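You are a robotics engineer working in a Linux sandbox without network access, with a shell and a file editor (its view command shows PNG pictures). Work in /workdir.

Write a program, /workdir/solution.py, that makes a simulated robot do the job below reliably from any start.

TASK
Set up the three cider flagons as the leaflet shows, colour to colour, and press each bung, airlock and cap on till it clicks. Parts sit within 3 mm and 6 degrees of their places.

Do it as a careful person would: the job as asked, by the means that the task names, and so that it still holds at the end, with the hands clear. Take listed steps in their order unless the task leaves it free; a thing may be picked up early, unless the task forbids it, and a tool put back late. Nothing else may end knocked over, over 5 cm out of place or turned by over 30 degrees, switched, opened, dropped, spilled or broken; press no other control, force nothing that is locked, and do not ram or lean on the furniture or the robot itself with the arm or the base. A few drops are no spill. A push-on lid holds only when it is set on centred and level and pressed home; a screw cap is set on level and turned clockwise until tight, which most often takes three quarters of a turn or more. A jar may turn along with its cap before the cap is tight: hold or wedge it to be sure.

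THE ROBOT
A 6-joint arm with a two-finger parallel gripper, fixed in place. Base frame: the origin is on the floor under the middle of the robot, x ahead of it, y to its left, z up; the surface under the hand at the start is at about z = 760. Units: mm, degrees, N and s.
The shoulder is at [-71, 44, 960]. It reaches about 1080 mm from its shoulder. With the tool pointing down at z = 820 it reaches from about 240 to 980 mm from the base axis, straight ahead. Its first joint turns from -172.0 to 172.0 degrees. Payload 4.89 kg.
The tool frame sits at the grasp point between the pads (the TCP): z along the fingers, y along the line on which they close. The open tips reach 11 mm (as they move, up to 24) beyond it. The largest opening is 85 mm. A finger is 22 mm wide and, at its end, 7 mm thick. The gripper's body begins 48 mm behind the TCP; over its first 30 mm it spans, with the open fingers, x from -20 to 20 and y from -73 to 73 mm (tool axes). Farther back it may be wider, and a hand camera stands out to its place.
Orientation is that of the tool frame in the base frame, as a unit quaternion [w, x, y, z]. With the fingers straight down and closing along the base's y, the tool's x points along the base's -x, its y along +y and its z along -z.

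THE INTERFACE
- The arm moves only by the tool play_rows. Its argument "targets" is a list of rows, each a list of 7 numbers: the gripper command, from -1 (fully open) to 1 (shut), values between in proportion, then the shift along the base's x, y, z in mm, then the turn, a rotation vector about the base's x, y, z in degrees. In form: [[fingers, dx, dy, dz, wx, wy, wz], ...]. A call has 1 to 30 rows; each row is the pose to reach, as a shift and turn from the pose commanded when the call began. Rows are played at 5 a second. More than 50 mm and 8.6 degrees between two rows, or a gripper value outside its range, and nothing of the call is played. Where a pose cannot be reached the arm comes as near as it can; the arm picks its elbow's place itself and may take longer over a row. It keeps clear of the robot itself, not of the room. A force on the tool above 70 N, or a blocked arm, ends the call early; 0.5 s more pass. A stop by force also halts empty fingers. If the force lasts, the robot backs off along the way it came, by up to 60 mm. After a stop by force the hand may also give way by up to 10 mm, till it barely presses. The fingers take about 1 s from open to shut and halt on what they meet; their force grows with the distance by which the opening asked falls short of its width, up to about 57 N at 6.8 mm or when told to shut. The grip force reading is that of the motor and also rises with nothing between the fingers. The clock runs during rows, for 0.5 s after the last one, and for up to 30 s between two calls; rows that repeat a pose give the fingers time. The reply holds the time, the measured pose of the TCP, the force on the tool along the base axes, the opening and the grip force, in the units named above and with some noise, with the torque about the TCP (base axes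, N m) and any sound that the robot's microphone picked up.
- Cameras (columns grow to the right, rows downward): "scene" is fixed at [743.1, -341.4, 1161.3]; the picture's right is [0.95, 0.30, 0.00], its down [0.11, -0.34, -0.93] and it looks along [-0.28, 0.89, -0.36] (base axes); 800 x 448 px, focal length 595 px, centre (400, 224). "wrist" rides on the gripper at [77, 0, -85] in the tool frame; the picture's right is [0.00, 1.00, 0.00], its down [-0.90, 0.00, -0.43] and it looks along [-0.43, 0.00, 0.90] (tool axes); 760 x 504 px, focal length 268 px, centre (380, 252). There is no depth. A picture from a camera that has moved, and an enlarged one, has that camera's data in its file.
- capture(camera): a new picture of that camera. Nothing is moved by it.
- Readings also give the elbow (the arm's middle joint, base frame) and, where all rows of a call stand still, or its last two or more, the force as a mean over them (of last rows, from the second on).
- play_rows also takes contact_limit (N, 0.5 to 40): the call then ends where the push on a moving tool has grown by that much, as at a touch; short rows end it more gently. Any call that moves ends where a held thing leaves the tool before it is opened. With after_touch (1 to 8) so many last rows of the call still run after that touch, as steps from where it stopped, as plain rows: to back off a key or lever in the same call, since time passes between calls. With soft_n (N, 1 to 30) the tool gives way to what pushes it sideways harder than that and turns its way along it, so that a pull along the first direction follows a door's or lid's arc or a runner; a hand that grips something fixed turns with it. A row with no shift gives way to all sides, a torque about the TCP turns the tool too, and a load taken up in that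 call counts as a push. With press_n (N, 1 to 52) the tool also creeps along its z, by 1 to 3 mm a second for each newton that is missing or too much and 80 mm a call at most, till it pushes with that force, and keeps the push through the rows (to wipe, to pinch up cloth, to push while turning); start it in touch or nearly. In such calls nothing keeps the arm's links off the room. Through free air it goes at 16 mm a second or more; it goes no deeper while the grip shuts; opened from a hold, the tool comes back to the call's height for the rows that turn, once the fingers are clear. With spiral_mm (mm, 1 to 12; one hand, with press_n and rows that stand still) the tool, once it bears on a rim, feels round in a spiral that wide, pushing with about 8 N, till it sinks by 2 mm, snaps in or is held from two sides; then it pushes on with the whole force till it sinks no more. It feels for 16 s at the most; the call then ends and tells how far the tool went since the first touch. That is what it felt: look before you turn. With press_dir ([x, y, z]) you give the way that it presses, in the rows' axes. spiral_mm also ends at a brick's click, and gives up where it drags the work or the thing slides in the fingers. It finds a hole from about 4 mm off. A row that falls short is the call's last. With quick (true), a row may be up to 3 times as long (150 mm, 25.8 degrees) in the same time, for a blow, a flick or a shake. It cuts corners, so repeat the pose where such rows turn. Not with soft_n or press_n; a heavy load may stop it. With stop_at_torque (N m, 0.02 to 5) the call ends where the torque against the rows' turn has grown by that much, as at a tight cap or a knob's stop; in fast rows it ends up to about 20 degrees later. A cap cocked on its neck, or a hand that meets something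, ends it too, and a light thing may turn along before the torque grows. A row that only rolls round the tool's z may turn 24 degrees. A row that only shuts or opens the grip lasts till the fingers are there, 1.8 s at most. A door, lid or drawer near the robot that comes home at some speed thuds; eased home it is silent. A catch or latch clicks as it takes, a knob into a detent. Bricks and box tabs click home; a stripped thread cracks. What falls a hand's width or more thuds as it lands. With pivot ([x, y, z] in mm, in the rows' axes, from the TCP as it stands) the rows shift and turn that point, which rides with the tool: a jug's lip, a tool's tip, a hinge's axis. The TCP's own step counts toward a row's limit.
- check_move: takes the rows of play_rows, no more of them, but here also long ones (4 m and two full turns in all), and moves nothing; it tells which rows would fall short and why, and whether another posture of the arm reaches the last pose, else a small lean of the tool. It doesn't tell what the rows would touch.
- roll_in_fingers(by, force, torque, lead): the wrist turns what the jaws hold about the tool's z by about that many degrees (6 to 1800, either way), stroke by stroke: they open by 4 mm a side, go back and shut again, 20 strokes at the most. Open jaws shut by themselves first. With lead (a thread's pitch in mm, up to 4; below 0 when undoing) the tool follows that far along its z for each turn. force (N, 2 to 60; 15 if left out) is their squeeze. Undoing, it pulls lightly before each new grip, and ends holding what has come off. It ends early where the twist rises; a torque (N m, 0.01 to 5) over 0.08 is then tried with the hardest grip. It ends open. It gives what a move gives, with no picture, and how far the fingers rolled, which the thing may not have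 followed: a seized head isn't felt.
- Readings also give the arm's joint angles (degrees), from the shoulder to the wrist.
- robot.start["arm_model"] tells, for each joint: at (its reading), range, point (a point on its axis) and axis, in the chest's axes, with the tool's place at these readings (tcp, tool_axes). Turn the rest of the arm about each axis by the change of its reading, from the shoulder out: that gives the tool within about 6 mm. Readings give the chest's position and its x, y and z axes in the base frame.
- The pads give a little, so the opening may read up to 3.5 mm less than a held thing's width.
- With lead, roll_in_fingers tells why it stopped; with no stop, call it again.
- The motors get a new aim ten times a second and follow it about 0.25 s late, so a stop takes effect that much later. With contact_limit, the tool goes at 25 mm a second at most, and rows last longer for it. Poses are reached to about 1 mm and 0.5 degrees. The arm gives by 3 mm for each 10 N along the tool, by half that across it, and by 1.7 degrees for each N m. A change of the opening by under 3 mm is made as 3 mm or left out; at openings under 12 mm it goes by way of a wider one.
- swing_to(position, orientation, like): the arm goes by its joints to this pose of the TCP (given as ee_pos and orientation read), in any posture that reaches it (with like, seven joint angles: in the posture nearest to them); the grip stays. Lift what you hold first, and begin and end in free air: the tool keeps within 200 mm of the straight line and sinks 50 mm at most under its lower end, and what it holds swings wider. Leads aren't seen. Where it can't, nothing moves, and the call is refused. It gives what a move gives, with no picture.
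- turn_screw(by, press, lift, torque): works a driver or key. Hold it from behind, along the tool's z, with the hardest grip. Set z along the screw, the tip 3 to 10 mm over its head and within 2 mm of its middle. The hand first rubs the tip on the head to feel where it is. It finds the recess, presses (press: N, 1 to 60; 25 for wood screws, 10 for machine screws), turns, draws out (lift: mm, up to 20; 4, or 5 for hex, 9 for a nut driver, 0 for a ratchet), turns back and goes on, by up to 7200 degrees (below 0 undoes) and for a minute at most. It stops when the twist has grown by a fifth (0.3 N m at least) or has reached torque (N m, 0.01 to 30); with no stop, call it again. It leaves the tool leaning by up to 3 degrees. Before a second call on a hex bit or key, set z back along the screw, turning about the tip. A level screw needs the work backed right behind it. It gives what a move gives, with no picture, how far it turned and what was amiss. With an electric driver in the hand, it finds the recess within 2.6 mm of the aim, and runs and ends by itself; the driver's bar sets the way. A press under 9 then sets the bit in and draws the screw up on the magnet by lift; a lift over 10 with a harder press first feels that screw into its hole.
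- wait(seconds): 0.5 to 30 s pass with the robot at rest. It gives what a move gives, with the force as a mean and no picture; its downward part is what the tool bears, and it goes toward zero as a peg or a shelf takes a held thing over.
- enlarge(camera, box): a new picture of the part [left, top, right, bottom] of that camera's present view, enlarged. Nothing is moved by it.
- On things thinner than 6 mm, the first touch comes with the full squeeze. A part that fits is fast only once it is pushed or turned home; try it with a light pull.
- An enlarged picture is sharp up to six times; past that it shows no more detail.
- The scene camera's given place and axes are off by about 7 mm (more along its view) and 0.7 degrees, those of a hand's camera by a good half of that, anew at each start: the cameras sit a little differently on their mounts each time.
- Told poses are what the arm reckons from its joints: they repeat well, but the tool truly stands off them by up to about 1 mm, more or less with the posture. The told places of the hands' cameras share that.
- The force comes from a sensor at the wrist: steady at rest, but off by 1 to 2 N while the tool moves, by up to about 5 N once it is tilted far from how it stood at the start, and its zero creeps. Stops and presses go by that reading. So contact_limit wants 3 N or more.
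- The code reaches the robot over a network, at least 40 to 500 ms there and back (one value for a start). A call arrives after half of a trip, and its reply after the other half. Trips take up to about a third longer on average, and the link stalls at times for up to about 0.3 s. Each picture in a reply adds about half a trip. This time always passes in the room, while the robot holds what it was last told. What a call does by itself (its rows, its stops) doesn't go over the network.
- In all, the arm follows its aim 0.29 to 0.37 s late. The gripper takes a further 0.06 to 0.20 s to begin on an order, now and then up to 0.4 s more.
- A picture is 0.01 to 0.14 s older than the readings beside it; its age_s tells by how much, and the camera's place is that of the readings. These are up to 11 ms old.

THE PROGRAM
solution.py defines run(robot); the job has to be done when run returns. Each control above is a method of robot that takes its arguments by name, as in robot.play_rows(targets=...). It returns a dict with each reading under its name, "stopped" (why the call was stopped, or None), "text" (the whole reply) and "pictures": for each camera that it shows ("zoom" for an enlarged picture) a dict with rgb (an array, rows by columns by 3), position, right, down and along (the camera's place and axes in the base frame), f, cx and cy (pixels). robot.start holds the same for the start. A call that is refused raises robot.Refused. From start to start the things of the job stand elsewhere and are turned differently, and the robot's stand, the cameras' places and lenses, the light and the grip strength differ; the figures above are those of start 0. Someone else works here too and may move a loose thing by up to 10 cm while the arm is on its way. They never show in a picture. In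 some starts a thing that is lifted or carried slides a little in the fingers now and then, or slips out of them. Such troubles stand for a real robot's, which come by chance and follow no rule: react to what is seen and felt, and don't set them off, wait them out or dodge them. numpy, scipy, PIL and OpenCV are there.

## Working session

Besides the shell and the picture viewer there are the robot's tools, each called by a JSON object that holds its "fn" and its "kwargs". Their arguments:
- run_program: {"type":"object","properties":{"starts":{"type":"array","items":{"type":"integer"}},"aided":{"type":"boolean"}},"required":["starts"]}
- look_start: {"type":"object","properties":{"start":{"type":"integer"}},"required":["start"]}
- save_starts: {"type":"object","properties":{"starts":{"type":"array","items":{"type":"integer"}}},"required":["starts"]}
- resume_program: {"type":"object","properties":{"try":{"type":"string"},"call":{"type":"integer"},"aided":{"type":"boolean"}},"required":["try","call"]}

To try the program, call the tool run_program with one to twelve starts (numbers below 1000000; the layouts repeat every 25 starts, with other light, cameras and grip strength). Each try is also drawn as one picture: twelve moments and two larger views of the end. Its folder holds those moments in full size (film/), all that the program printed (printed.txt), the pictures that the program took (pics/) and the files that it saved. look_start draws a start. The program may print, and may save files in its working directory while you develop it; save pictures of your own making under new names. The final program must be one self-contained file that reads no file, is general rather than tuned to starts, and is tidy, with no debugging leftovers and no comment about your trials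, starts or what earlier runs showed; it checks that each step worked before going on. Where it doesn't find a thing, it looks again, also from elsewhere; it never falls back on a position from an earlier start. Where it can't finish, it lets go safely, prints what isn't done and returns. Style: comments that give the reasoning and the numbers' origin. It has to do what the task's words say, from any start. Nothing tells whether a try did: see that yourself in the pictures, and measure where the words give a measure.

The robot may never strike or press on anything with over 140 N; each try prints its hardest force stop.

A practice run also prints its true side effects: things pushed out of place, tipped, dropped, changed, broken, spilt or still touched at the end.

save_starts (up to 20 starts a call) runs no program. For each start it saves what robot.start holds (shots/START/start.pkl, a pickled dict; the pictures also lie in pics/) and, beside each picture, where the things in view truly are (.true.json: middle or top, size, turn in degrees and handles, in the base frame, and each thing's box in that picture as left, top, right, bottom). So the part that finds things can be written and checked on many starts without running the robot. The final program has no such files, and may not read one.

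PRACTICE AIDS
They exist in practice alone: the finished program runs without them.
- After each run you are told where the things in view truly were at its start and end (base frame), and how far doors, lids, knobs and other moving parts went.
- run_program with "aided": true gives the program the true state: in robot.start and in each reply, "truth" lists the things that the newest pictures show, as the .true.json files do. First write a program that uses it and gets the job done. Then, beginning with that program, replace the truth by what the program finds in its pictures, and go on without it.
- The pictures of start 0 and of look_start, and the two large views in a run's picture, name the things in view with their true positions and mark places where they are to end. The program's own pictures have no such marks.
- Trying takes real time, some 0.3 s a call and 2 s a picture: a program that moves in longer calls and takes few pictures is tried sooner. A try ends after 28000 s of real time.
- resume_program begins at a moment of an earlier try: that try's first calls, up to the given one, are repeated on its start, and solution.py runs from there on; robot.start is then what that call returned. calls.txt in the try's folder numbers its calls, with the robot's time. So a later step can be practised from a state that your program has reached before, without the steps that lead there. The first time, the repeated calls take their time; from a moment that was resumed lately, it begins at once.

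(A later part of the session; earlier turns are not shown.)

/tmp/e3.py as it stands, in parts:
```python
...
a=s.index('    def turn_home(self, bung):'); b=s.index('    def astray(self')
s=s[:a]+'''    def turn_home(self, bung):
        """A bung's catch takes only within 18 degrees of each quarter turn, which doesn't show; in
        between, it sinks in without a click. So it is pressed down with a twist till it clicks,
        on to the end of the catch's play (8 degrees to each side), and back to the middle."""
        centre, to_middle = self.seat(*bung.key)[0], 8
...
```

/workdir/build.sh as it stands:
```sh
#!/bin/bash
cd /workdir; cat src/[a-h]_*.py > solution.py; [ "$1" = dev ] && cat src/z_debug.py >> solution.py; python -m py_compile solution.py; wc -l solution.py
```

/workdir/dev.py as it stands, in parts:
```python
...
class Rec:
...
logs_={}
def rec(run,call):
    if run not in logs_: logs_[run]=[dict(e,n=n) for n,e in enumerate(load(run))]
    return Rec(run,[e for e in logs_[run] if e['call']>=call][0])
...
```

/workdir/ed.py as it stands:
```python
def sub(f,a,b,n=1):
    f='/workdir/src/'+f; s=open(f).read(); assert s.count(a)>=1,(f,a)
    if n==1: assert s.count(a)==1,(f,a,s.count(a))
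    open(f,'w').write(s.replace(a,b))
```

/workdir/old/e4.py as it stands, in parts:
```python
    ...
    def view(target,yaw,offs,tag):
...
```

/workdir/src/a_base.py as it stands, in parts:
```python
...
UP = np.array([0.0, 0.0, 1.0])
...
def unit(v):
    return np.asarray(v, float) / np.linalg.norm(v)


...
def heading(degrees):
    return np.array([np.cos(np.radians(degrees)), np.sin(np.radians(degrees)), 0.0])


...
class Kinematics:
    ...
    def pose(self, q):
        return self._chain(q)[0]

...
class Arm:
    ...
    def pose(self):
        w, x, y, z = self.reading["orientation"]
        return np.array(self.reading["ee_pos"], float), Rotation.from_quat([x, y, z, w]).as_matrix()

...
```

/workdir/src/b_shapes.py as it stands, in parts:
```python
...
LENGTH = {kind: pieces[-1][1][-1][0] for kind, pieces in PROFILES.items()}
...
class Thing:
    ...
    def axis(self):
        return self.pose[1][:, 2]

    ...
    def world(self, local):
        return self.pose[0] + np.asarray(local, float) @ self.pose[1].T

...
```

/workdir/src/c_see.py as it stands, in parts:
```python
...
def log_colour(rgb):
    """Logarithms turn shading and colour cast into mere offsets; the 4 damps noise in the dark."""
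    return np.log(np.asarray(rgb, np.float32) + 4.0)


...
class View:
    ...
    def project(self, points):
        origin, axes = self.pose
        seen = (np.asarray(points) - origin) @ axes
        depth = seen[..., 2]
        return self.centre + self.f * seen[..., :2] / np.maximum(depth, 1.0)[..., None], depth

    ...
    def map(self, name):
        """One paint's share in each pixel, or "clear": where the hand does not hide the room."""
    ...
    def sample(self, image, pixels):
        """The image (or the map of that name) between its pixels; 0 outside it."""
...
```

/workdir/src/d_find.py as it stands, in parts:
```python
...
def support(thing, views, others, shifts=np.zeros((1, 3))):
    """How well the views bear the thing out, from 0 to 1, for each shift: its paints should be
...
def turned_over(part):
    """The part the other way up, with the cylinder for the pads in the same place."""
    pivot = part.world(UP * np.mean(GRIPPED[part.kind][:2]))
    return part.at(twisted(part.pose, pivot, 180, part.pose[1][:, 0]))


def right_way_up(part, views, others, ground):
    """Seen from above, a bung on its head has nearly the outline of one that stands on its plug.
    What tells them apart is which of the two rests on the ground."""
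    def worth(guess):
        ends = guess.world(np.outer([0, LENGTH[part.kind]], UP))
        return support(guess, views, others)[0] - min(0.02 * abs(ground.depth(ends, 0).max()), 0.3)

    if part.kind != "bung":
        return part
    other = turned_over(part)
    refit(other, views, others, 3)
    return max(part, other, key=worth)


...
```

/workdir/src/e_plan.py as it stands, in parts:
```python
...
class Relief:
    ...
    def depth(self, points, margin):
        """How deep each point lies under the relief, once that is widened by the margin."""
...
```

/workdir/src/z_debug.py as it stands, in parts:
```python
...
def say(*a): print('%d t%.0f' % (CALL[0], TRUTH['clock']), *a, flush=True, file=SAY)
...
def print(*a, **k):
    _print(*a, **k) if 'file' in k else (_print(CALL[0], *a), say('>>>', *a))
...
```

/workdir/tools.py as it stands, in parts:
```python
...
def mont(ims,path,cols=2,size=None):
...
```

{"fn": "run_program", "kwargs": {"starts": [3,6,19,22], "aided": true}}

```text
start 3: the program ran to its end; ended at 549 s after 223 calls; force stops 0; side effects: none; picture: runs/030_start3/film.png
truly, at the start (base frame, mm): stoneware flagon middle [502.0, 720.0, 807.0], turned -4.0 degrees; stoneware flagon middle [594.0, 844.0, 807.0], turned -130.0 degrees; stoneware flagon middle [324.0, 557.0, 807.0], turned -1.0 degrees; bung middle [745.0, 295.0, 753.0], turned -57.0 degrees; airlock middle [592.0, 376.0, 756.0], turned -177.0 degrees; dust cap middle [689.0, 340.0, 746.0], turned -11.0 degrees; bung middle [400.0, 473.0, 753.0], turned -47.0 degrees; airlock middle [451.0, 489.0, 756.0], turned -151.0 degrees; dust cap middle [894.0, 309.0, 746.0], turned -173.0 degrees; bung middle [782.0, 552.0, 753.0], turned 7.0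 degrees; airlock middle [613.0, 417.0, 756.0], turned -142.0 degrees; dust cap middle [680.0, 206.0, 746.0], turned -178.0 degrees; apple middle [105.0, 630.0, 792.0], turned 130.0 degrees; apple middle [169.0, 694.0, 791.0], turned -145.0 degrees; quince middle [258.0, 774.0, 801.0], turned 44.0 degrees
truly, at the end (base frame, mm): stoneware flagon middle [502.0, 720.0, 807.0], turned -4.0 degrees; stoneware flagon middle [594.0, 844.0, 807.0], turned -130.0 degrees; stoneware flagon middle [324.0, 557.0, 807.0], turned -1.0 degrees; bung middle [745.0, 295.0, 753.0], turned -57.0 degrees; airlock middle [592.0, 376.0, 756.0], turned -177.0 degrees; dust cap middle [499.0, 384.0, 746.0], turned -76.0 degrees; bung middle [400.0, 473.0, 753.0], turned -47.0 degrees; airlock middle [451.0, 489.0, 756.0], turned -151.0 degrees; dust cap middle [523.0, 285.0, 746.0], turned 4.0 degrees; bung middle [782.0, 552.0, 753.0], turned 7.0 degrees; airlock middle [613.0, 417.0, 756.0], turned -142.0 degrees; dust cap middle [642.0, 272.0, 746.0], turned -18.0 degrees; airlock stand middle [815.0, 413.0, 755.0], turned -45.0 degrees; cheese mould middle [841.0, 231.0, 771.0], turned -45.0 degrees
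223 Not done: the red flagon is not in place; the yellow flagon is not in place; the blue flagon is not in place; the red bung is not in place; the yellow bung is not in place; the blue bung is not in place; the red airlock is not in place; the yellow airlock is not in place; the blue airlock is not in place; the red cap is not in place; the yellow cap is not in place; the blue cap is not in place.
223 end t 549 cpu 139

start 6: the program ran to its end; ended at 563 s after 226 calls; force stops 0; side effects: none; picture: runs/030_start6/film.png
truly, at the start (base frame, mm): stoneware flagon middle [475.0, 668.0, 807.0], turned 94.0 degrees; stoneware flagon middle [644.0, 816.0, 807.0], turned 80.0 degrees; stoneware flagon middle [329.0, 485.0, 807.0], turned 92.0 degrees; bung middle [712.0, 588.0, 753.0], turned -12.0 degrees; airlock middle [857.0, 273.0, 756.0], turned 52.0 degrees; dust cap middle [549.0, 331.0, 746.0], turned -26.0 degrees; bung middle [584.0, 227.0, 753.0], turned -55.0 degrees; airlock middle [631.0, 492.0, 763.0], turned -64.0 degrees; dust cap middle [678.0, 276.0, 746.0], turned -130.0 degrees; bung middle [467.0, 417.0, 753.0], turned 56.0 degrees; airlock middle [837.0, 446.0, 756.0], turned 35.0 degrees; dust cap middle [675.0, 127.0, 746.0], turned 79.0 degrees; cheese mould middle [841.0, 160.0, 771.0], turned -45.0 degrees; airlock stand middle [815.0, 342.0, 755.0], turned -45.0 degrees; cheese mould middle [884.0, 68.0, 771.0], turned -45.0 degrees; curd middle [964.0, 176.0, 769.0], turned -45.0 degrees
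truly, at the end (base frame, mm): stoneware flagon middle [475.0, 668.0, 807.0], turned 94.0 degrees; stoneware flagon middle [644.0, 816.0, 807.0], turned 80.0 degrees; stoneware flagon middle [329.0, 485.0, 807.0], turned 92.0 degrees; bung middle [712.0, 588.0, 753.0], turned -12.0 degrees; airlock middle [857.0, 273.0, 756.0], turned 52.0 degrees; dust cap middle [512.0, 333.0, 746.0], turned 121.0 degrees; bung middle [584.0, 227.0, 753.0], turned -55.0 degrees; airlock middle [631.0, 492.0, 763.0], turned -64.0 degrees; dust cap middle [420.0, 296.0, 746.0], turned -6.0 degrees; bung middle [467.0, 417.0, 753.0], turned 56.0 degrees; airlock middle [837.0, 446.0, 756.0], turned 35.0 degrees; dust cap middle [488.0, 223.0, 746.0], turned -128.0 degrees
226 Not done: the red flagon is not in place; the yellow flagon is not in place; the blue flagon is not in place; the red bung is not in place; the yellow bung is not in place; the blue bung is not in place; the red airlock is not in place; the yellow airlock is not in place; the blue airlock is not in place; the red cap is not in place; the yellow cap is not in place; the blue cap is not in place.
226 end t 562 cpu 134

start 19: the program ran to its end; ended at 519 s after 209 calls; force stops 0; side effects: none; picture: runs/030_start19/film.png
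truly, at the start (base frame, mm): stoneware flagon middle [406.0, 389.0, 807.0], turned 160.0 degrees; stoneware flagon middle [524.0, 847.0, 807.0], turned 72.0 degrees; stoneware flagon middle [288.0, 561.0, 807.0], turned -112.0 degrees; bung middle [350.0, 466.0, 753.0], turned -166.0 degrees; airlock middle [651.0, 622.0, 756.0], turned -40.0 degrees; dust cap middle [507.0, 287.0, 746.0], turned 51.0 degrees; bung middle [410.0, 750.0, 753.0], turned 100.0 degrees; airlock middle [854.0, 349.0, 756.0], turned 59.0 degrees; dust cap middle [600.0, 282.0, 746.0], turned -54.0 degrees; bung middle [603.0, 688.0, 753.0], turned 103.0 degrees; airlock middle [714.0, 568.0, 756.0], turned -50.0 degrees; dust cap middle [479.0, 472.0, 746.0], turned -131.0 degrees; apple middle [98.0, 694.0, 791.0], turned -145.0 degrees; quince middle [187.0, 774.0, 801.0], turned 44.0 degrees
truly, at the end (base frame, mm): stoneware flagon middle [406.0, 389.0, 807.0], turned 160.0 degrees; stoneware flagon middle [524.0, 847.0, 807.0], turned 72.0 degrees; stoneware flagon middle [288.0, 561.0, 807.0], turned -112.0 degrees; bung middle [350.0, 466.0, 753.0], turned -166.0 degrees; airlock middle [651.0, 622.0, 756.0], turned -40.0 degrees; dust cap middle [527.0, 215.0, 746.0], turned -164.0 degrees; bung middle [410.0, 750.0, 753.0], turned 100.0 degrees; airlock middle [854.0, 349.0, 756.0], turned 59.0 degrees; dust cap middle [597.0, 295.0, 746.0], turned 9.0 degrees; bung middle [603.0, 688.0, 753.0], turned 103.0 degrees; airlock middle [714.0, 568.0, 756.0], turned -50.0 degrees; dust cap middle [587.0, 295.0, 759.0], turned -27.0 degrees; quince middle [187.0, 774.0, 801.0], turned 44.0 degrees
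140 trouble stopped in row 9: the held thing left the tool; the commanded pose is now the measured one
209 Not done: the red flagon is not in place; the yellow flagon is not in place; the blue flagon is not in place; the red bung is not in place; the yellow bung is not in place; the blue bung is not in place; the red airlock is not in place; the yellow airlock is not in place; the blue airlock is not in place; the red cap is not in place; the yellow cap is not in place; the blue cap is not in place.
209 end t 519 cpu 130

start 22: the program ran to its end; ended at 491 s after 172 calls; force stops 0; side effects: none; picture: runs/030_start22/film.png
truly, at the start (base frame, mm): stoneware flagon middle [433.0, 672.0, 807.0], turned -38.0 degrees; stoneware flagon middle [547.0, 818.0, 807.0], turned 78.0 degrees; stoneware flagon middle [323.0, 526.0, 807.0], turned -16.0 degrees; bung middle [715.0, 620.0, 753.0], turned -68.0 degrees; airlock middle [704.0, 320.0, 756.0], turned -30.0 degrees; dust cap middle [541.0, 488.0, 746.0], turned -70.0 degrees; bung middle [488.0, 424.0, 753.0], turned 99.0 degrees; airlock middle [899.0, 350.0, 756.0], turned -113.0 degrees; dust cap middle [584.0, 316.0, 746.0], turned -73.0 degrees; bung middle [591.0, 420.0, 753.0], turned -75.0 degrees; airlock middle [749.0, 201.0, 756.0], turned -71.0 degrees; dust cap middle [460.0, 539.0, 746.0], turned 78.0 degrees; apple middle [105.0, 630.0, 792.0], turned 130.0 degrees; apple middle [169.0, 694.0, 791.0], turned -145.0 degrees; apple middle [41.0, 567.0, 793.0], turned -153.0 degrees; quince middle [258.0, 774.0, 801.0], turned 44.0 degrees
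truly, at the end (base frame, mm): stoneware flagon middle [433.0, 672.0, 807.0], turned -38.0 degrees; stoneware flagon middle [547.0, 818.0, 807.0], turned 78.0 degrees; stoneware flagon middle [323.0, 526.0, 807.0], turned -16.0 degrees; bung middle [715.0, 620.0, 753.0], turned -68.0 degrees; airlock middle [704.0, 320.0, 756.0], turned -30.0 degrees; dust cap middle [488.0, 333.0, 746.0], turned 125.0 degrees; bung middle [488.0, 424.0, 753.0], turned 99.0 degrees; airlock middle [899.0, 350.0, 756.0], turned -113.0 degrees; dust cap middle [587.0, 328.0, 746.0], turned 103.0 degrees; bung middle [591.0, 420.0, 753.0], turned -75.0 degrees; airlock middle [749.0, 201.0, 756.0], turned -71.0 degrees; dust cap middle [435.0, 446.0, 746.0], turned 81.0 degrees
171 trouble the blue cap is no longer where it was seen
172 Not done: the red flagon is not in place; the yellow flagon is not in place; the blue flagon is not in place; the red bung is not in place; the yellow bung is not in place; the blue bung is not in place; the red airlock is not in place; the yellow airlock is not in place; the blue airlock is not in place; the red cap is not in place; the yellow cap is not in place; the blue cap is not in place.
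172 end t 491 cpu 133
```

```bash
cd /workdir; for s in 3 19 22; do echo == $s; cut -c1-170 runs/030_start$s/say.txt | grep -v "hand at" | tail -42; done
```

```text
== 3
50 t162   held gap 40.1/21N m0.85 moved [ 0.3  0.1 -0.4] [-0.   0.3  0. ] err [-0.8  0.3 -1.2] tilt 90/91
52 t168   sunk to -0.5 F [ 2.3 -0.6 -3. ] gap 40.1 
60 t179 inspect red cap at [  16.4 -234.3   20.6] err [-0.7  0.8  0.3] tilt 89/91 m0.96 free
60 t179   take cost 16.8 lean 29/60 open 58/58
70 t201   held gap 40.1/24N m0.68 moved [ 0.1  0.2 -0. ] [-0. -0. -0.] err [-1.3 -0.5  0.5] tilt 89/91
73 t209   held gap 40.1/23N m0.86 moved [-0.   0.   0.1] [-0.   0.1  0. ] err [-1.2  0.9  0.1] tilt 0/180
75 t215   sunk to 0.6 F [ 1.9 -0.4 -2.8] gap 40.1 
83 t227 inspect red cap at [  16.3 -234.8    6.5] err [-1.1  0.6  0.2] tilt 0/180 m0.96 
83 t227 INV
89 t235 inspect red cap at [  16.3 -234.7    6.5] err [-1.   0.5  0.2] tilt 0/180 m0.96 
96 t247 inspect yellow cap at [348.9  -7.2   6.5] err [-0.1  1.1  0.2] tilt 0/0 m0.94 
96 t247 PARK ('yellow', 'cap')
102 t255 inspect yellow cap at [349.   -7.4   5.7] err [-0.2  0.9 -0.6] tilt 179/0 m0.94 free
102 t255   take cost 9.9 lean 31/60 open 58/58
112 t301   held gap 39.6/19N m0.85 moved [ 0.2  0.1 -0.2] [ 0.   0.2 -0. ] err [ 0.   1.5 -0.6] tilt 179/0
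115 t310   held gap 39.6/19N m0.53 moved [ 0.2  0.1 -0. ] [ 0.   0.7 -0. ] err [ 0.2  0.9 -0.3] tilt 90/90
117 t316   sunk to 0.2 F [-1.7  1.9  2.4] gap 39.6 
125 t328 inspect yellow cap at [ 104.  -288.9   20.7] err [-0.4  1.2  0.4] tilt 90/90 m0.95 free
125 t328   take cost 15.3 lean 45/45 open 58/58
135 t351   held gap 39.1/18N m0.79 moved [-0.4  0.1  0.3] [-0.   0.2  0. ] err [-1.2  0.7 -0.3] tilt 91/90
139 t366   held gap 39.1/18N m0.85 moved [-0.4  0.1  0.6] [-0.  -0.2  0. ] err [0.  0.3 0.1] tilt 0/179
142 t373   sunk to 0.1 F [ 1.6  0.1 -2.1] gap 39.1 
150 t384 inspect yellow cap at [ 104.  -287.9    6.5] err [-0.7 -0.   0.2] tilt 0/180 m0.96 
150 t384 INV
156 t392 inspect yellow cap at [ 104.1 -288.     6.5] err [-0.7 -0.2  0.2] tilt 0/180 m0.96 
162 t402 inspect blue cap at [ 271.1 -231.5    6.5] err [0.3 0.6 0.2] tilt 0/0 m0.95 
162 t402 PARK ('blue', 'cap')
168 t410 inspect blue cap at [ 270.9 -231.7    4.9] err [ 0.1  0.6 -1.5] tilt 179/0 m0.95 free
168 t410   take cost 18.1 lean 29/60 open 58/58
179 t459   held gap 40.1/19N m0.58 moved [ 0.4  0.2 -0.8] [-0.  -1.1  0. ] err [-0.7  1.5 -0.6] tilt 179/0
182 t468   held gap 40.1/19N m0.72 moved [ 0.4  0.  -0.6] [-0.   0.3  0. ] err [ 0.1  0.7 -0.1] tilt 89/92
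184 t474   sunk to -0.0 F [-2.8  1.6  2.9] gap 40.1 
192 t486 inspect blue cap at [ 196.3 -211.3   20.9] err [-0.3  0.7  0.5] tilt 91/90 m0.96 free
192 t486   take cost 16.8 lean 31/60 open 58/58
201 t507   held gap 40.1/19N m0.82 moved [0.  0.2 0.7] [-0.  0. -0.] err [ 0.3  2.3 -0.6] tilt 91/90
204 t514   held gap 40.1/19N m0.83 moved [-0.1  0.   0.2] [-0.   0.2  0. ] err [0.2 0.1 0.1] tilt 0/179
206 t520   sunk to 1.0 F [-2.1  0.8  2.6] gap 40.1 
214 t531 inspect blue cap at [ 196.5 -211.4    6.5] err [-0.2  1.5  0.2] tilt 0/180 m0.95 
214 t531 INV
221 t542 inspect blue cap at [ 196.7 -211.5    6.5] err [-0.1  1.4  0.2] tilt 0/180 m0.93 
223 t549 >>> Not done: the red flagon is not in place; the yellow flagon is not in place; the blue flagon is not in place; the red bung is not in place; the yellow bung i
223 t549 >>> end t 549 cpu 139
== 19
39 t108 inspect red cap at [ 141.5 -247.6    5.3] err [-0.   0.1 -0. ] tilt 179/0 m0.96 free
39 t108   take cost 10.6 lean 29/60 open 58/58
49 t153   held gap 39.9/30N m0.54 moved [ 0.5  0.1 -0.3] [0.  0.1 0. ] err [-0.5  0.6 -0.6] tilt 180/0
52 t162   held gap 39.9/30N m0.87 moved [ 0.2  0.  -0.5] [-0.  -0.5  0. ] err [ 0.5 -0.2  1.4] tilt 90/90
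55 t169   sunk to 0.2 F [ 1.6 -0.3  0.3] gap 39.9 
63 t180 inspect red cap at [ 206.9 -282.4   20.7] err [-0.4  1.1  1.3] tilt 90/90 m0.96 free
63 t180   take cost 16.1 lean 60/30 open 58/58
73 t206   held gap 39.9/34N m0.89 moved [-0.5  0.1  0.4] [-0.   0.2  0. ] err [-0.4  1.2  1.1] tilt 91/90
77 t218   held gap 39.9/34N m0.85 moved [-0.3  0.1  1.3] [-0.1  1.5  0. ] err [ 0.2 -0.5  0. ] tilt 1/179
79 t224   sunk to 0.0 F [-0.5  1.1  0.8] gap 39.9 
87 t235 inspect red cap at [ 205.8 -284.4    6.5] err [-0.6  0.5  1.1] tilt 0/180 m0.96 
87 t235 INV
93 t244 inspect red cap at [ 205.9 -284.3    6.5] err [-0.6  0.5  1.1] tilt 0/180 m0.96 
99 t253 inspect yellow cap at [ 210.4 -184.4    6.5] err [0.3 0.9 1.1] tilt 0/0 m0.96 
99 t253 PARK ('yellow', 'cap')
105 t262 inspect yellow cap at [ 210.3 -184.7    5.9] err [0.1 0.7 0.6] tilt 179/0 m0.96 free
105 t262   take cost 16.0 lean 44/45 open 58/50
115 t308   held gap 39.6/30N m0.87 moved [-0.2  0.1  0.3] [0.  0.1 0. ] err [ 0.7  0.2 -0.6] tilt 179/0
118 t314   held gap 39.6/30N m0.82 moved [-0.5  0.   0.5] [-0.  0.  0.] err [-0.4  0.6  0.8] tilt 90/89
121 t322   sunk to -0.1 F [ 1.5 -1.   0.7] gap 39.6 
129 t333 inspect yellow cap at [ 194.5 -184.5   20.4] err [0.1 1.  1. ] tilt 90/90 m0.96 free
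129 t333   take cost 8.8 lean 60/30 open 58/58
139 t354   held gap 38.4/23N m0.90 moved [0.1 0.1 0.4] [-0.   0.4  0. ] err [0.1 1.3 0.6] tilt 90/90
140 t357    ! [] stopped in row 9: the held thing left the tool; the commanded pose is now the measured one F [-0.2, 0.4, 0.7]
140 t357 >>> trouble stopped in row 9: the held thing left the tool; the commanded pose is now the measured one
146 t366 inspect blue cap at [  -9.6 -136.1    6.5] err [0.2 0.7 1.1] tilt 0/0 m0.96 
146 t366 PARK ('blue', 'cap')
152 t374 inspect blue cap at [  -9.6 -136.1    5.1] err [ 0.2  0.7 -0.3] tilt 180/0 m0.96 free
152 t374   take cost 25.5 lean 30/60 open 58/58
162 t422   held gap 39.6/30N m0.82 moved [ 0.3  0.  -0.5] [-0.  -0.7  0. ] err [ 0.2 -0.  -0.4] tilt 179/0
166 t434   held gap 39.6/30N m0.53 moved [ 0.3  0.  -0.2] [ 0.   0.7 -0. ] err [0.1 0.1 0.5] tilt 89/91
168 t439   sunk to 11.6 F [ 1.5 -0.8  0.2] gap 39.6 
176 t451 inspect blue cap at [ 198.9 -177.8   24.5] err [-0.1  0.7  1.2] tilt 90/90 m0.87 free
176 t451   take cost 8.9 lean 60/30 open 58/58
186 t474   held gap 39.9/31N m0.83 moved [-0.2  0.1  0.6] [-0.   0.3  0. ] err [0.3 0.9 1.3] tilt 91/90
189 t483   held gap 39.9/30N m0.86 moved [-0.3 -0.   1.6] [-0.   1.5  0. ] err [-0.1  0.1  0.2] tilt 1/179
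192 t489   sunk to 12.8 F [ 1.4 -1.8  0.1] gap 39.9 
200 t501 inspect blue cap at [ 192.6 -185.    20.8] err [0.4 0.  2.4] tilt 1/180 m0.96 free
200 t501 INV
207 t511 inspect blue cap at [ 192.5 -185.2   20.8] err [ 0.2 -0.1  2.4] tilt 1/180 m0.96 free
209 t519 >>> Not done: the red flagon is not in place; the yellow flagon is not in place; the blue flagon is not in place; the red bung is not in place; the yellow bung i
209 t519 >>> end t 519 cpu 130
== 22
16 t45   label 1.00 red err [-0.5  0.4  1.6] tilt 0/0 label -1
16 t45   label 1.00 yellow err [-0.1  0.6  1.6] tilt 0/0 label 0
16 t45   label 0.26 blue err [-0.5  0.3  1.6] tilt 0/0 label 0
26 t92 survey: level 740.3 mount [1.24, -0.12, -8.88, -0.32, -0.39, 0.29] missing [] cpu 29
32 t105 inspect red cap at [ -26.8 -130.8    6.5] err [0.3 0.3 0.8] tilt 0/0 m0.96 
32 t105 PARK ('red', 'cap')
38 t115 inspect red cap at [ -26.9 -130.9    5.1] err [ 0.3  0.3 -0.6] tilt 180/0 m0.96 free
38 t115   take cost 25.0 lean 30/60 open 58/58
47 t165   held gap 39.5/20N m0.85 moved [ 0.1  0.3 -0.2] [-0.  -0.5  0. ] err [-0.  -0.3 -1.1] tilt 179/0
50 t172   held gap 39.5/20N m0.38 moved [ 0.1  0.1 -0.3] [0.  0.1 0. ] err [-0.6  0.3  0.5] tilt 90/90
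52 t179   sunk to -0.4 F [ 2.9 -3.7  2.7] gap 39.5 
60 t192 inspect red cap at [  44.9 -281.    20.6] err [-0.4  0.5  0.9] tilt 90/90 m0.95 free
60 t192   take cost 16.8 lean 30/60 open 58/58
70 t217   held gap 39.3/16N m0.87 moved [-0.5  0.3  1.1] [-0.  -0.1 -0. ] err [-0.8  0.4 -0.2] tilt 90/90
73 t225   held gap 39.3/16N m0.71 moved [-0.2  0.1  0.4] [-0.   0.1 -0. ] err [ 0.4 -0.3  0.5] tilt 0/179
76 t234   sunk to 0.2 F [ 2.3 -3.4  3. ] gap 39.3 
84 t248 inspect red cap at [  45.4 -277.6    6.5] err [0.4 0.5 0.9] tilt 0/180 m0.96 
84 t248 INV
91 t261 inspect red cap at [  45.5 -277.6    6.5] err [0.5 0.4 0.9] tilt 0/180 m0.96 
97 t272 inspect yellow cap at [ 125.2 -222.1    6.5] err [-0.   0.2  0.8] tilt 0/0 m0.96 
97 t272 PARK ('yellow', 'cap')
103 t282 inspect yellow cap at [ 125.2 -222.2    5.4] err [ 0.   0.1 -0.2] tilt 179/0 m0.96 free
103 t282   take cost 17.0 lean 29/60 open 58/58
112 t330   held gap 40.0/18N m0.85 moved [-0.2  0.3 -0.3] [ 0.  -0.5 -0. ] err [0.4 0.7 0. ] tilt 180/0
115 t338   held gap 40.0/18N m0.54 moved [ 0.1  0.1 -0.1] [ 0.   0.1 -0. ] err [-0.1  0.2  0.4] tilt 90/90
118 t347   sunk to 0.6 F [ 2.3 -3.8  3.1] gap 40.0 
126 t360 inspect yellow cap at [ 118.2 -205.6   20.7] err [-0.3  0.8  1. ] tilt 90/90 m0.96 free
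126 t360   take cost 17.6 lean 30/60 open 58/58
136 t385   held gap 40.0/19N m0.82 moved [-0.6  0.3  1.1] [-0.  -0.1 -0. ] err [-0.7  0.9 -0.2] tilt 90/90
139 t393   held gap 40.0/19N m0.83 moved [-0.2  0.1  0.6] [-0. -0. -0.] err [0.1 0.4 0.1] tilt 0/180
141 t400   sunk to 0.0 F [ 2.1 -3.4  3.2] gap 40.0 
149 t413 inspect yellow cap at [ 119.2 -211.1    6.5] err [0.6 0.2 0.9] tilt 0/180 m0.95 
149 t413 INV
155 t423 inspect yellow cap at [ 119.2 -211.1    6.5] err [0.6 0.2 0.9] tilt 0/180 m0.95 
161 t436 inspect blue cap at [-120.3 -151.5    6.5] err [0.7 0.9 0.8] tilt 0/0 m0.96 
161 t436 PARK ('blue', 'cap')
167 t446 inspect blue cap at [-120.3 -151.6    5.7] err [0.6 0.8 0. ] tilt 180/0 m0.96 free
167 t446   take cost 10.0 lean 30/60 open 58/58
171 t484 >>> trouble the blue cap is no longer where it was seen
172 t491 >>> Not done: the red flagon is not in place; the yellow flagon is not in place; the blue flagon is not in place; the red bung is not in place; the yellow bung i
172 t491 >>> end t 491 cpu 133
```

```bash
cd /workdir; cat > t19.py <<'E'
from dev import *
import re
def caps(runs):
    for run in runs:
        for l in open(f'runs/{run}/say.txt'):
            m=re.match(r'(\d+) t\d+ inspect (\w+) cap .* tilt (\d+)/(\d+)',l)
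            if m and (int(m[4])<10 or int(m[4])>170) and (int(m[3])<10 or int(m[3])>170):
                c=int(m[1]); rec(run,c); es=[e for e in logs_[run] if e['call']<=c and e['zoom']][-2:]
                yield run,c,m[2],int(m[4])>90,[Rec(run,e) for e in es]
if __name__=='__main__':
    ims=[]
    for run,c,col,inv,rs in caps(['030_start3','030_start6','030_start19','030_start22']):
        r=rs[0]; im=r.view.rgb[:, 128:632].copy(); cv2.putText(im,f'{run[-2:]} {c} {inv}',(5,30),0,1,(255,255,255),2); ims.append(im)
    mont(ims[::2][:24],'v/a.png',6,.5)
E
python t19.py
```

```text
(no output)
```

View /workdir/v/a.png

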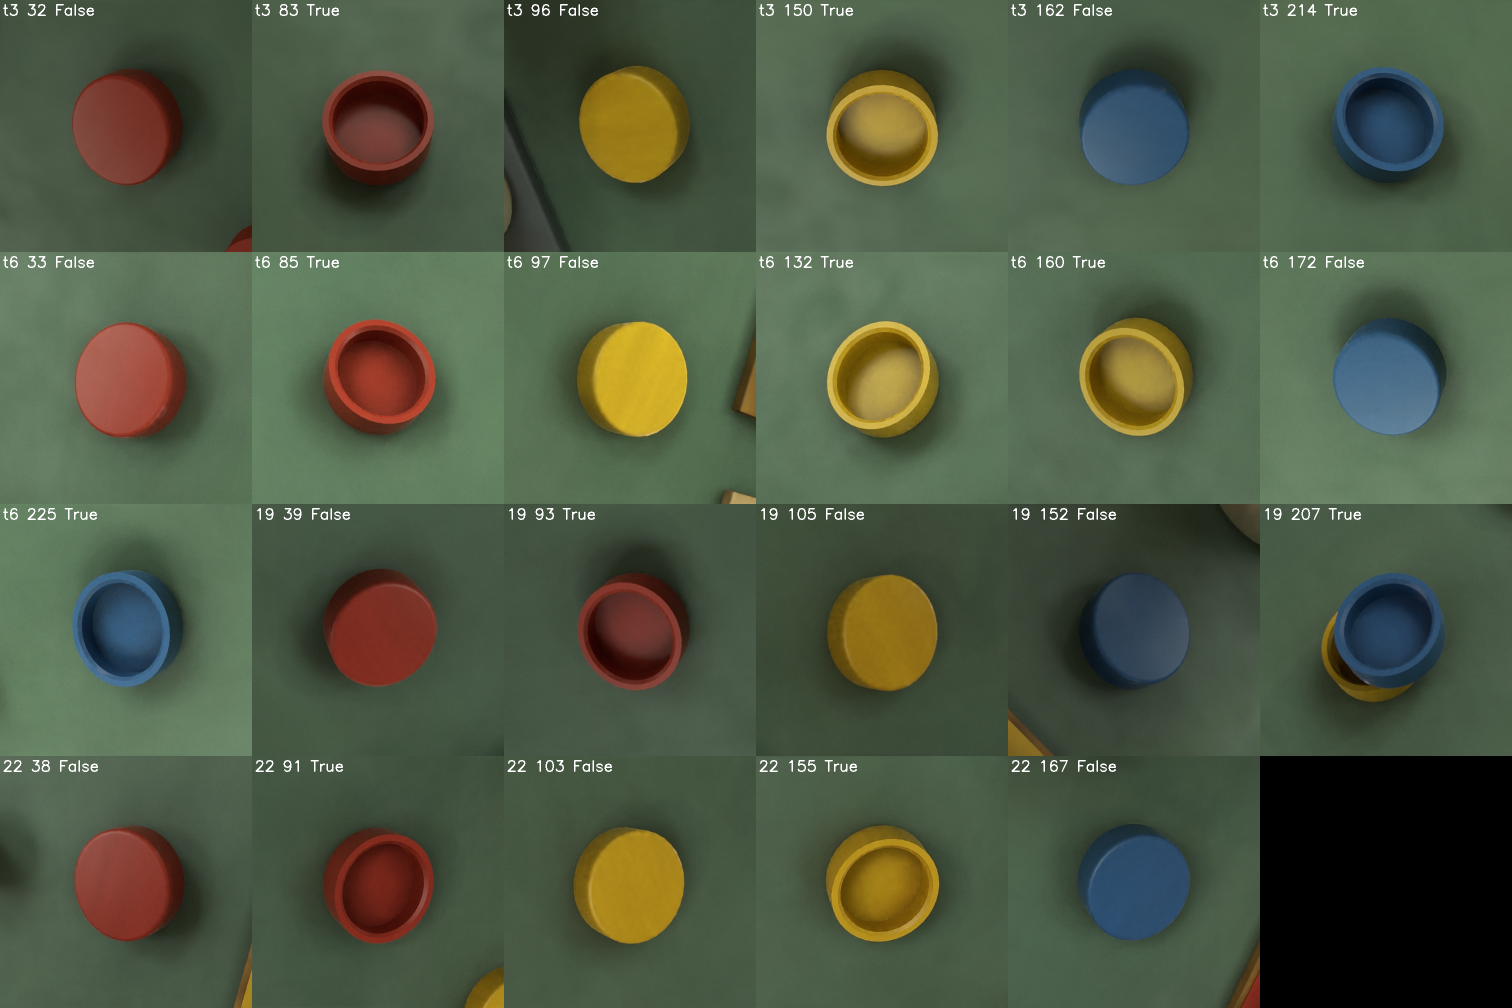

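```bash
cd /workdir; cat > t20.py <<'E'
from dev import *
import re
def hollow(view,cap,height):
    ring=np.array([heading(a) for a in range(0,360,10)])
    pts=cap.world(np.array([18.3,12.5])[:,None,None]*ring+height*UP)
    px=view.project(pts)[0]
    rim,inner=log_colour(view.sample(view.rgb,px)).mean(axis=-1)
    return np.median(rim-inner),np.percentile(rim-inner,75)
out={}
for run in sorted(r.split('/')[1] for r in glob.glob('runs/02[78]_*')+glob.glob('runs/030_*')):
    for l in open(f'runs/{run}/say.txt'):
        m=re.match(r'(\d+) t\d+ inspect (\w+) cap .* tilt (\d+)/(\d+)',l)
        if not m: continue
        c=int(m[1]); rec(run,c); es=[e for e in logs_[run] if e['call']<=c and e['zoom']][-2:]
        nxt=[e for e in logs_[run] if e['call']>c]
        if not nxt: continue
        cap=[t for t in map(undump,nxt[0]['things']) if t.key==(m[2],'cap')]
        if not cap: continue
        cap=cap[0]; res=[]
        for e in es:
            v=Rec(run,e).view; f=unit(v.pose[0]-cap.middle)@cap.axis
            res.append((f,*hollow(v,cap,13*(f>0))))
        t=int(m[4]); k='up' if t<10 else 'inv' if t>170 else 'side'
        out.setdefault(k,[]).append(res)
        if k!='up': print(run,c,m[2],k,np.array(res).ravel())
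u=np.array(out['up']); print(len(u),u[...,1].min(),u[...,1].max(),u[...,2].min(),u[...,2].max())
E
python t20.py
```

```text
030_start19 63 red side [-0.5   0.06  0.19  0.1   0.16  0.35]
030_start19 87 red inv [0.87 0.62 1.44 0.88 0.74 1.53]
030_start19 93 red inv [0.88 0.74 1.57 0.87 0.64 1.4 ]
030_start19 129 yellow side [-0.46  0.02  0.18  0.15  0.08  0.25]
030_start19 176 blue side [-0.5  -0.01  0.15  0.06  0.32  0.48]
030_start19 200 blue inv [0.88 0.57 0.68 0.85 0.72 0.98]
030_start22 60 red side [-0.49  0.04  0.17  0.02 -0.    0.03]
030_start22 84 red inv [0.87 0.61 1.05 0.86 0.53 0.63]
030_start22 91 red inv [0.86 0.48 0.62 0.87 0.64 1.02]
030_start22 126 yellow side [-0.49  0.05  0.21  0.02 -0.03  0.03]
030_start22 149 yellow inv [0.87 0.56 0.96 0.86 0.52 0.64]
030_start22 155 yellow inv [0.86 0.52 0.63 0.87 0.57 0.94]
030_start3 60 red side [-0.49  0.02  0.14  0.12  0.23  0.8 ]
030_start3 83 red inv [0.86 0.81 1.76 0.88 0.76 1.54]
030_start3 89 red inv [0.87 0.79 1.56 0.86 0.88 1.73]
030_start3 125 yellow side [-0.5   0.06  0.26  0.   -0.16 -0.04]
030_start3 150 yellow inv [0.87 0.62 1.28 0.86 0.75 1.3 ]
030_start3 156 yellow inv [0.86 0.74 1.26 0.87 0.62 1.29]
030_start3 192 blue side [-0.51  0.01  0.26  0.1   0.14  0.27]
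030_start3 214 blue inv [0.86 0.63 0.98 0.88 0.53 0.71]
030_start6 62 red side [-0.49  0.01  0.17  0.12  0.14  0.52]
030_start6 85 red inv [0.86 0.62 1.03 0.87 0.58 0.81]
030_start6 91 red inv [0.87 0.56 0.82 0.86 0.63 0.99]
030_start6 132 yellow inv [0.87 0.64 1.19 0.87 0.73 1.1 ]
030_start6 154 yellow inv [0.87 0.59 0.99 0.87 0.62 1.09]
030_start6 160 yellow inv [0.87 0.59 1.13 0.86 0.59 0.98]
030_start6 196 blue side [-0.5   0.02  0.14  0.   -0.05  0.01]
030_start6 219 blue inv [0.86 0.71 1.18 0.87 0.64 1.13]
80 -0.04597830772399902 0.03018641471862793 -0.009299993515014648 0.09075438976287842
```

```bash
cd /workdir; python - <<'E'
from ed import sub
sub('d_find.py','''def right_way_up(part, views, others, ground):
    """Seen from above, a bung on its head has nearly the outline of one that stands on its plug.
    What tells them apart is which of the two rests on the ground."""
    def worth(guess):
        ends = guess.world(np.outer([0, LENGTH[part.kind]], UP))
        return support(guess, views, others)[0] - min(0.02 * abs(ground.depth(ends, 0).max()), 0.3)

    if part.kind != "bung":
        return part
''','''def shows_hollow(cap, views):
    """Whether a cap's upper face is the open one, a bright rim round a darker hollow. In the
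    logarithm of their brightness these differ by 0.5 or more, on the closed face by under 0.1."""
    rings = np.array([[radius * heading(a) for a in range(0, 360, 10)] for radius in (18.3, 12.5)])
    rings = cap.world(rings + UP * LENGTH["cap"] * (cap.axis[2] > 0))
    shades = [log_colour(view.sample(view.rgb, view.project(rings)[0])).mean(axis=-1) for view in views]
    return np.mean([np.median(rim - inner) for rim, inner in shades]) > 0.22


def right_way_up(part, views, others, ground):
    """Seen from above, a cap or a bung on its head has nearly the outline of an upright one.
    A bung is told by which of the two ways would rest on the ground."""
    def worth(guess):
        ends = guess.world(np.outer([0, LENGTH[part.kind]], UP))
        return support(guess, views, others)[0] - min(0.02 * abs(ground.depth(ends, 0).max()), 0.3)

    if part.kind == "cap" and abs(part.axis[2]) > 0.7 and shows_hollow(part, views) == (part.axis[2] > 0):
        return turned_over(part)
    if part.kind != "bung":
        return part
''')
E
./build.sh dev
```

```text
2245 solution.py
```

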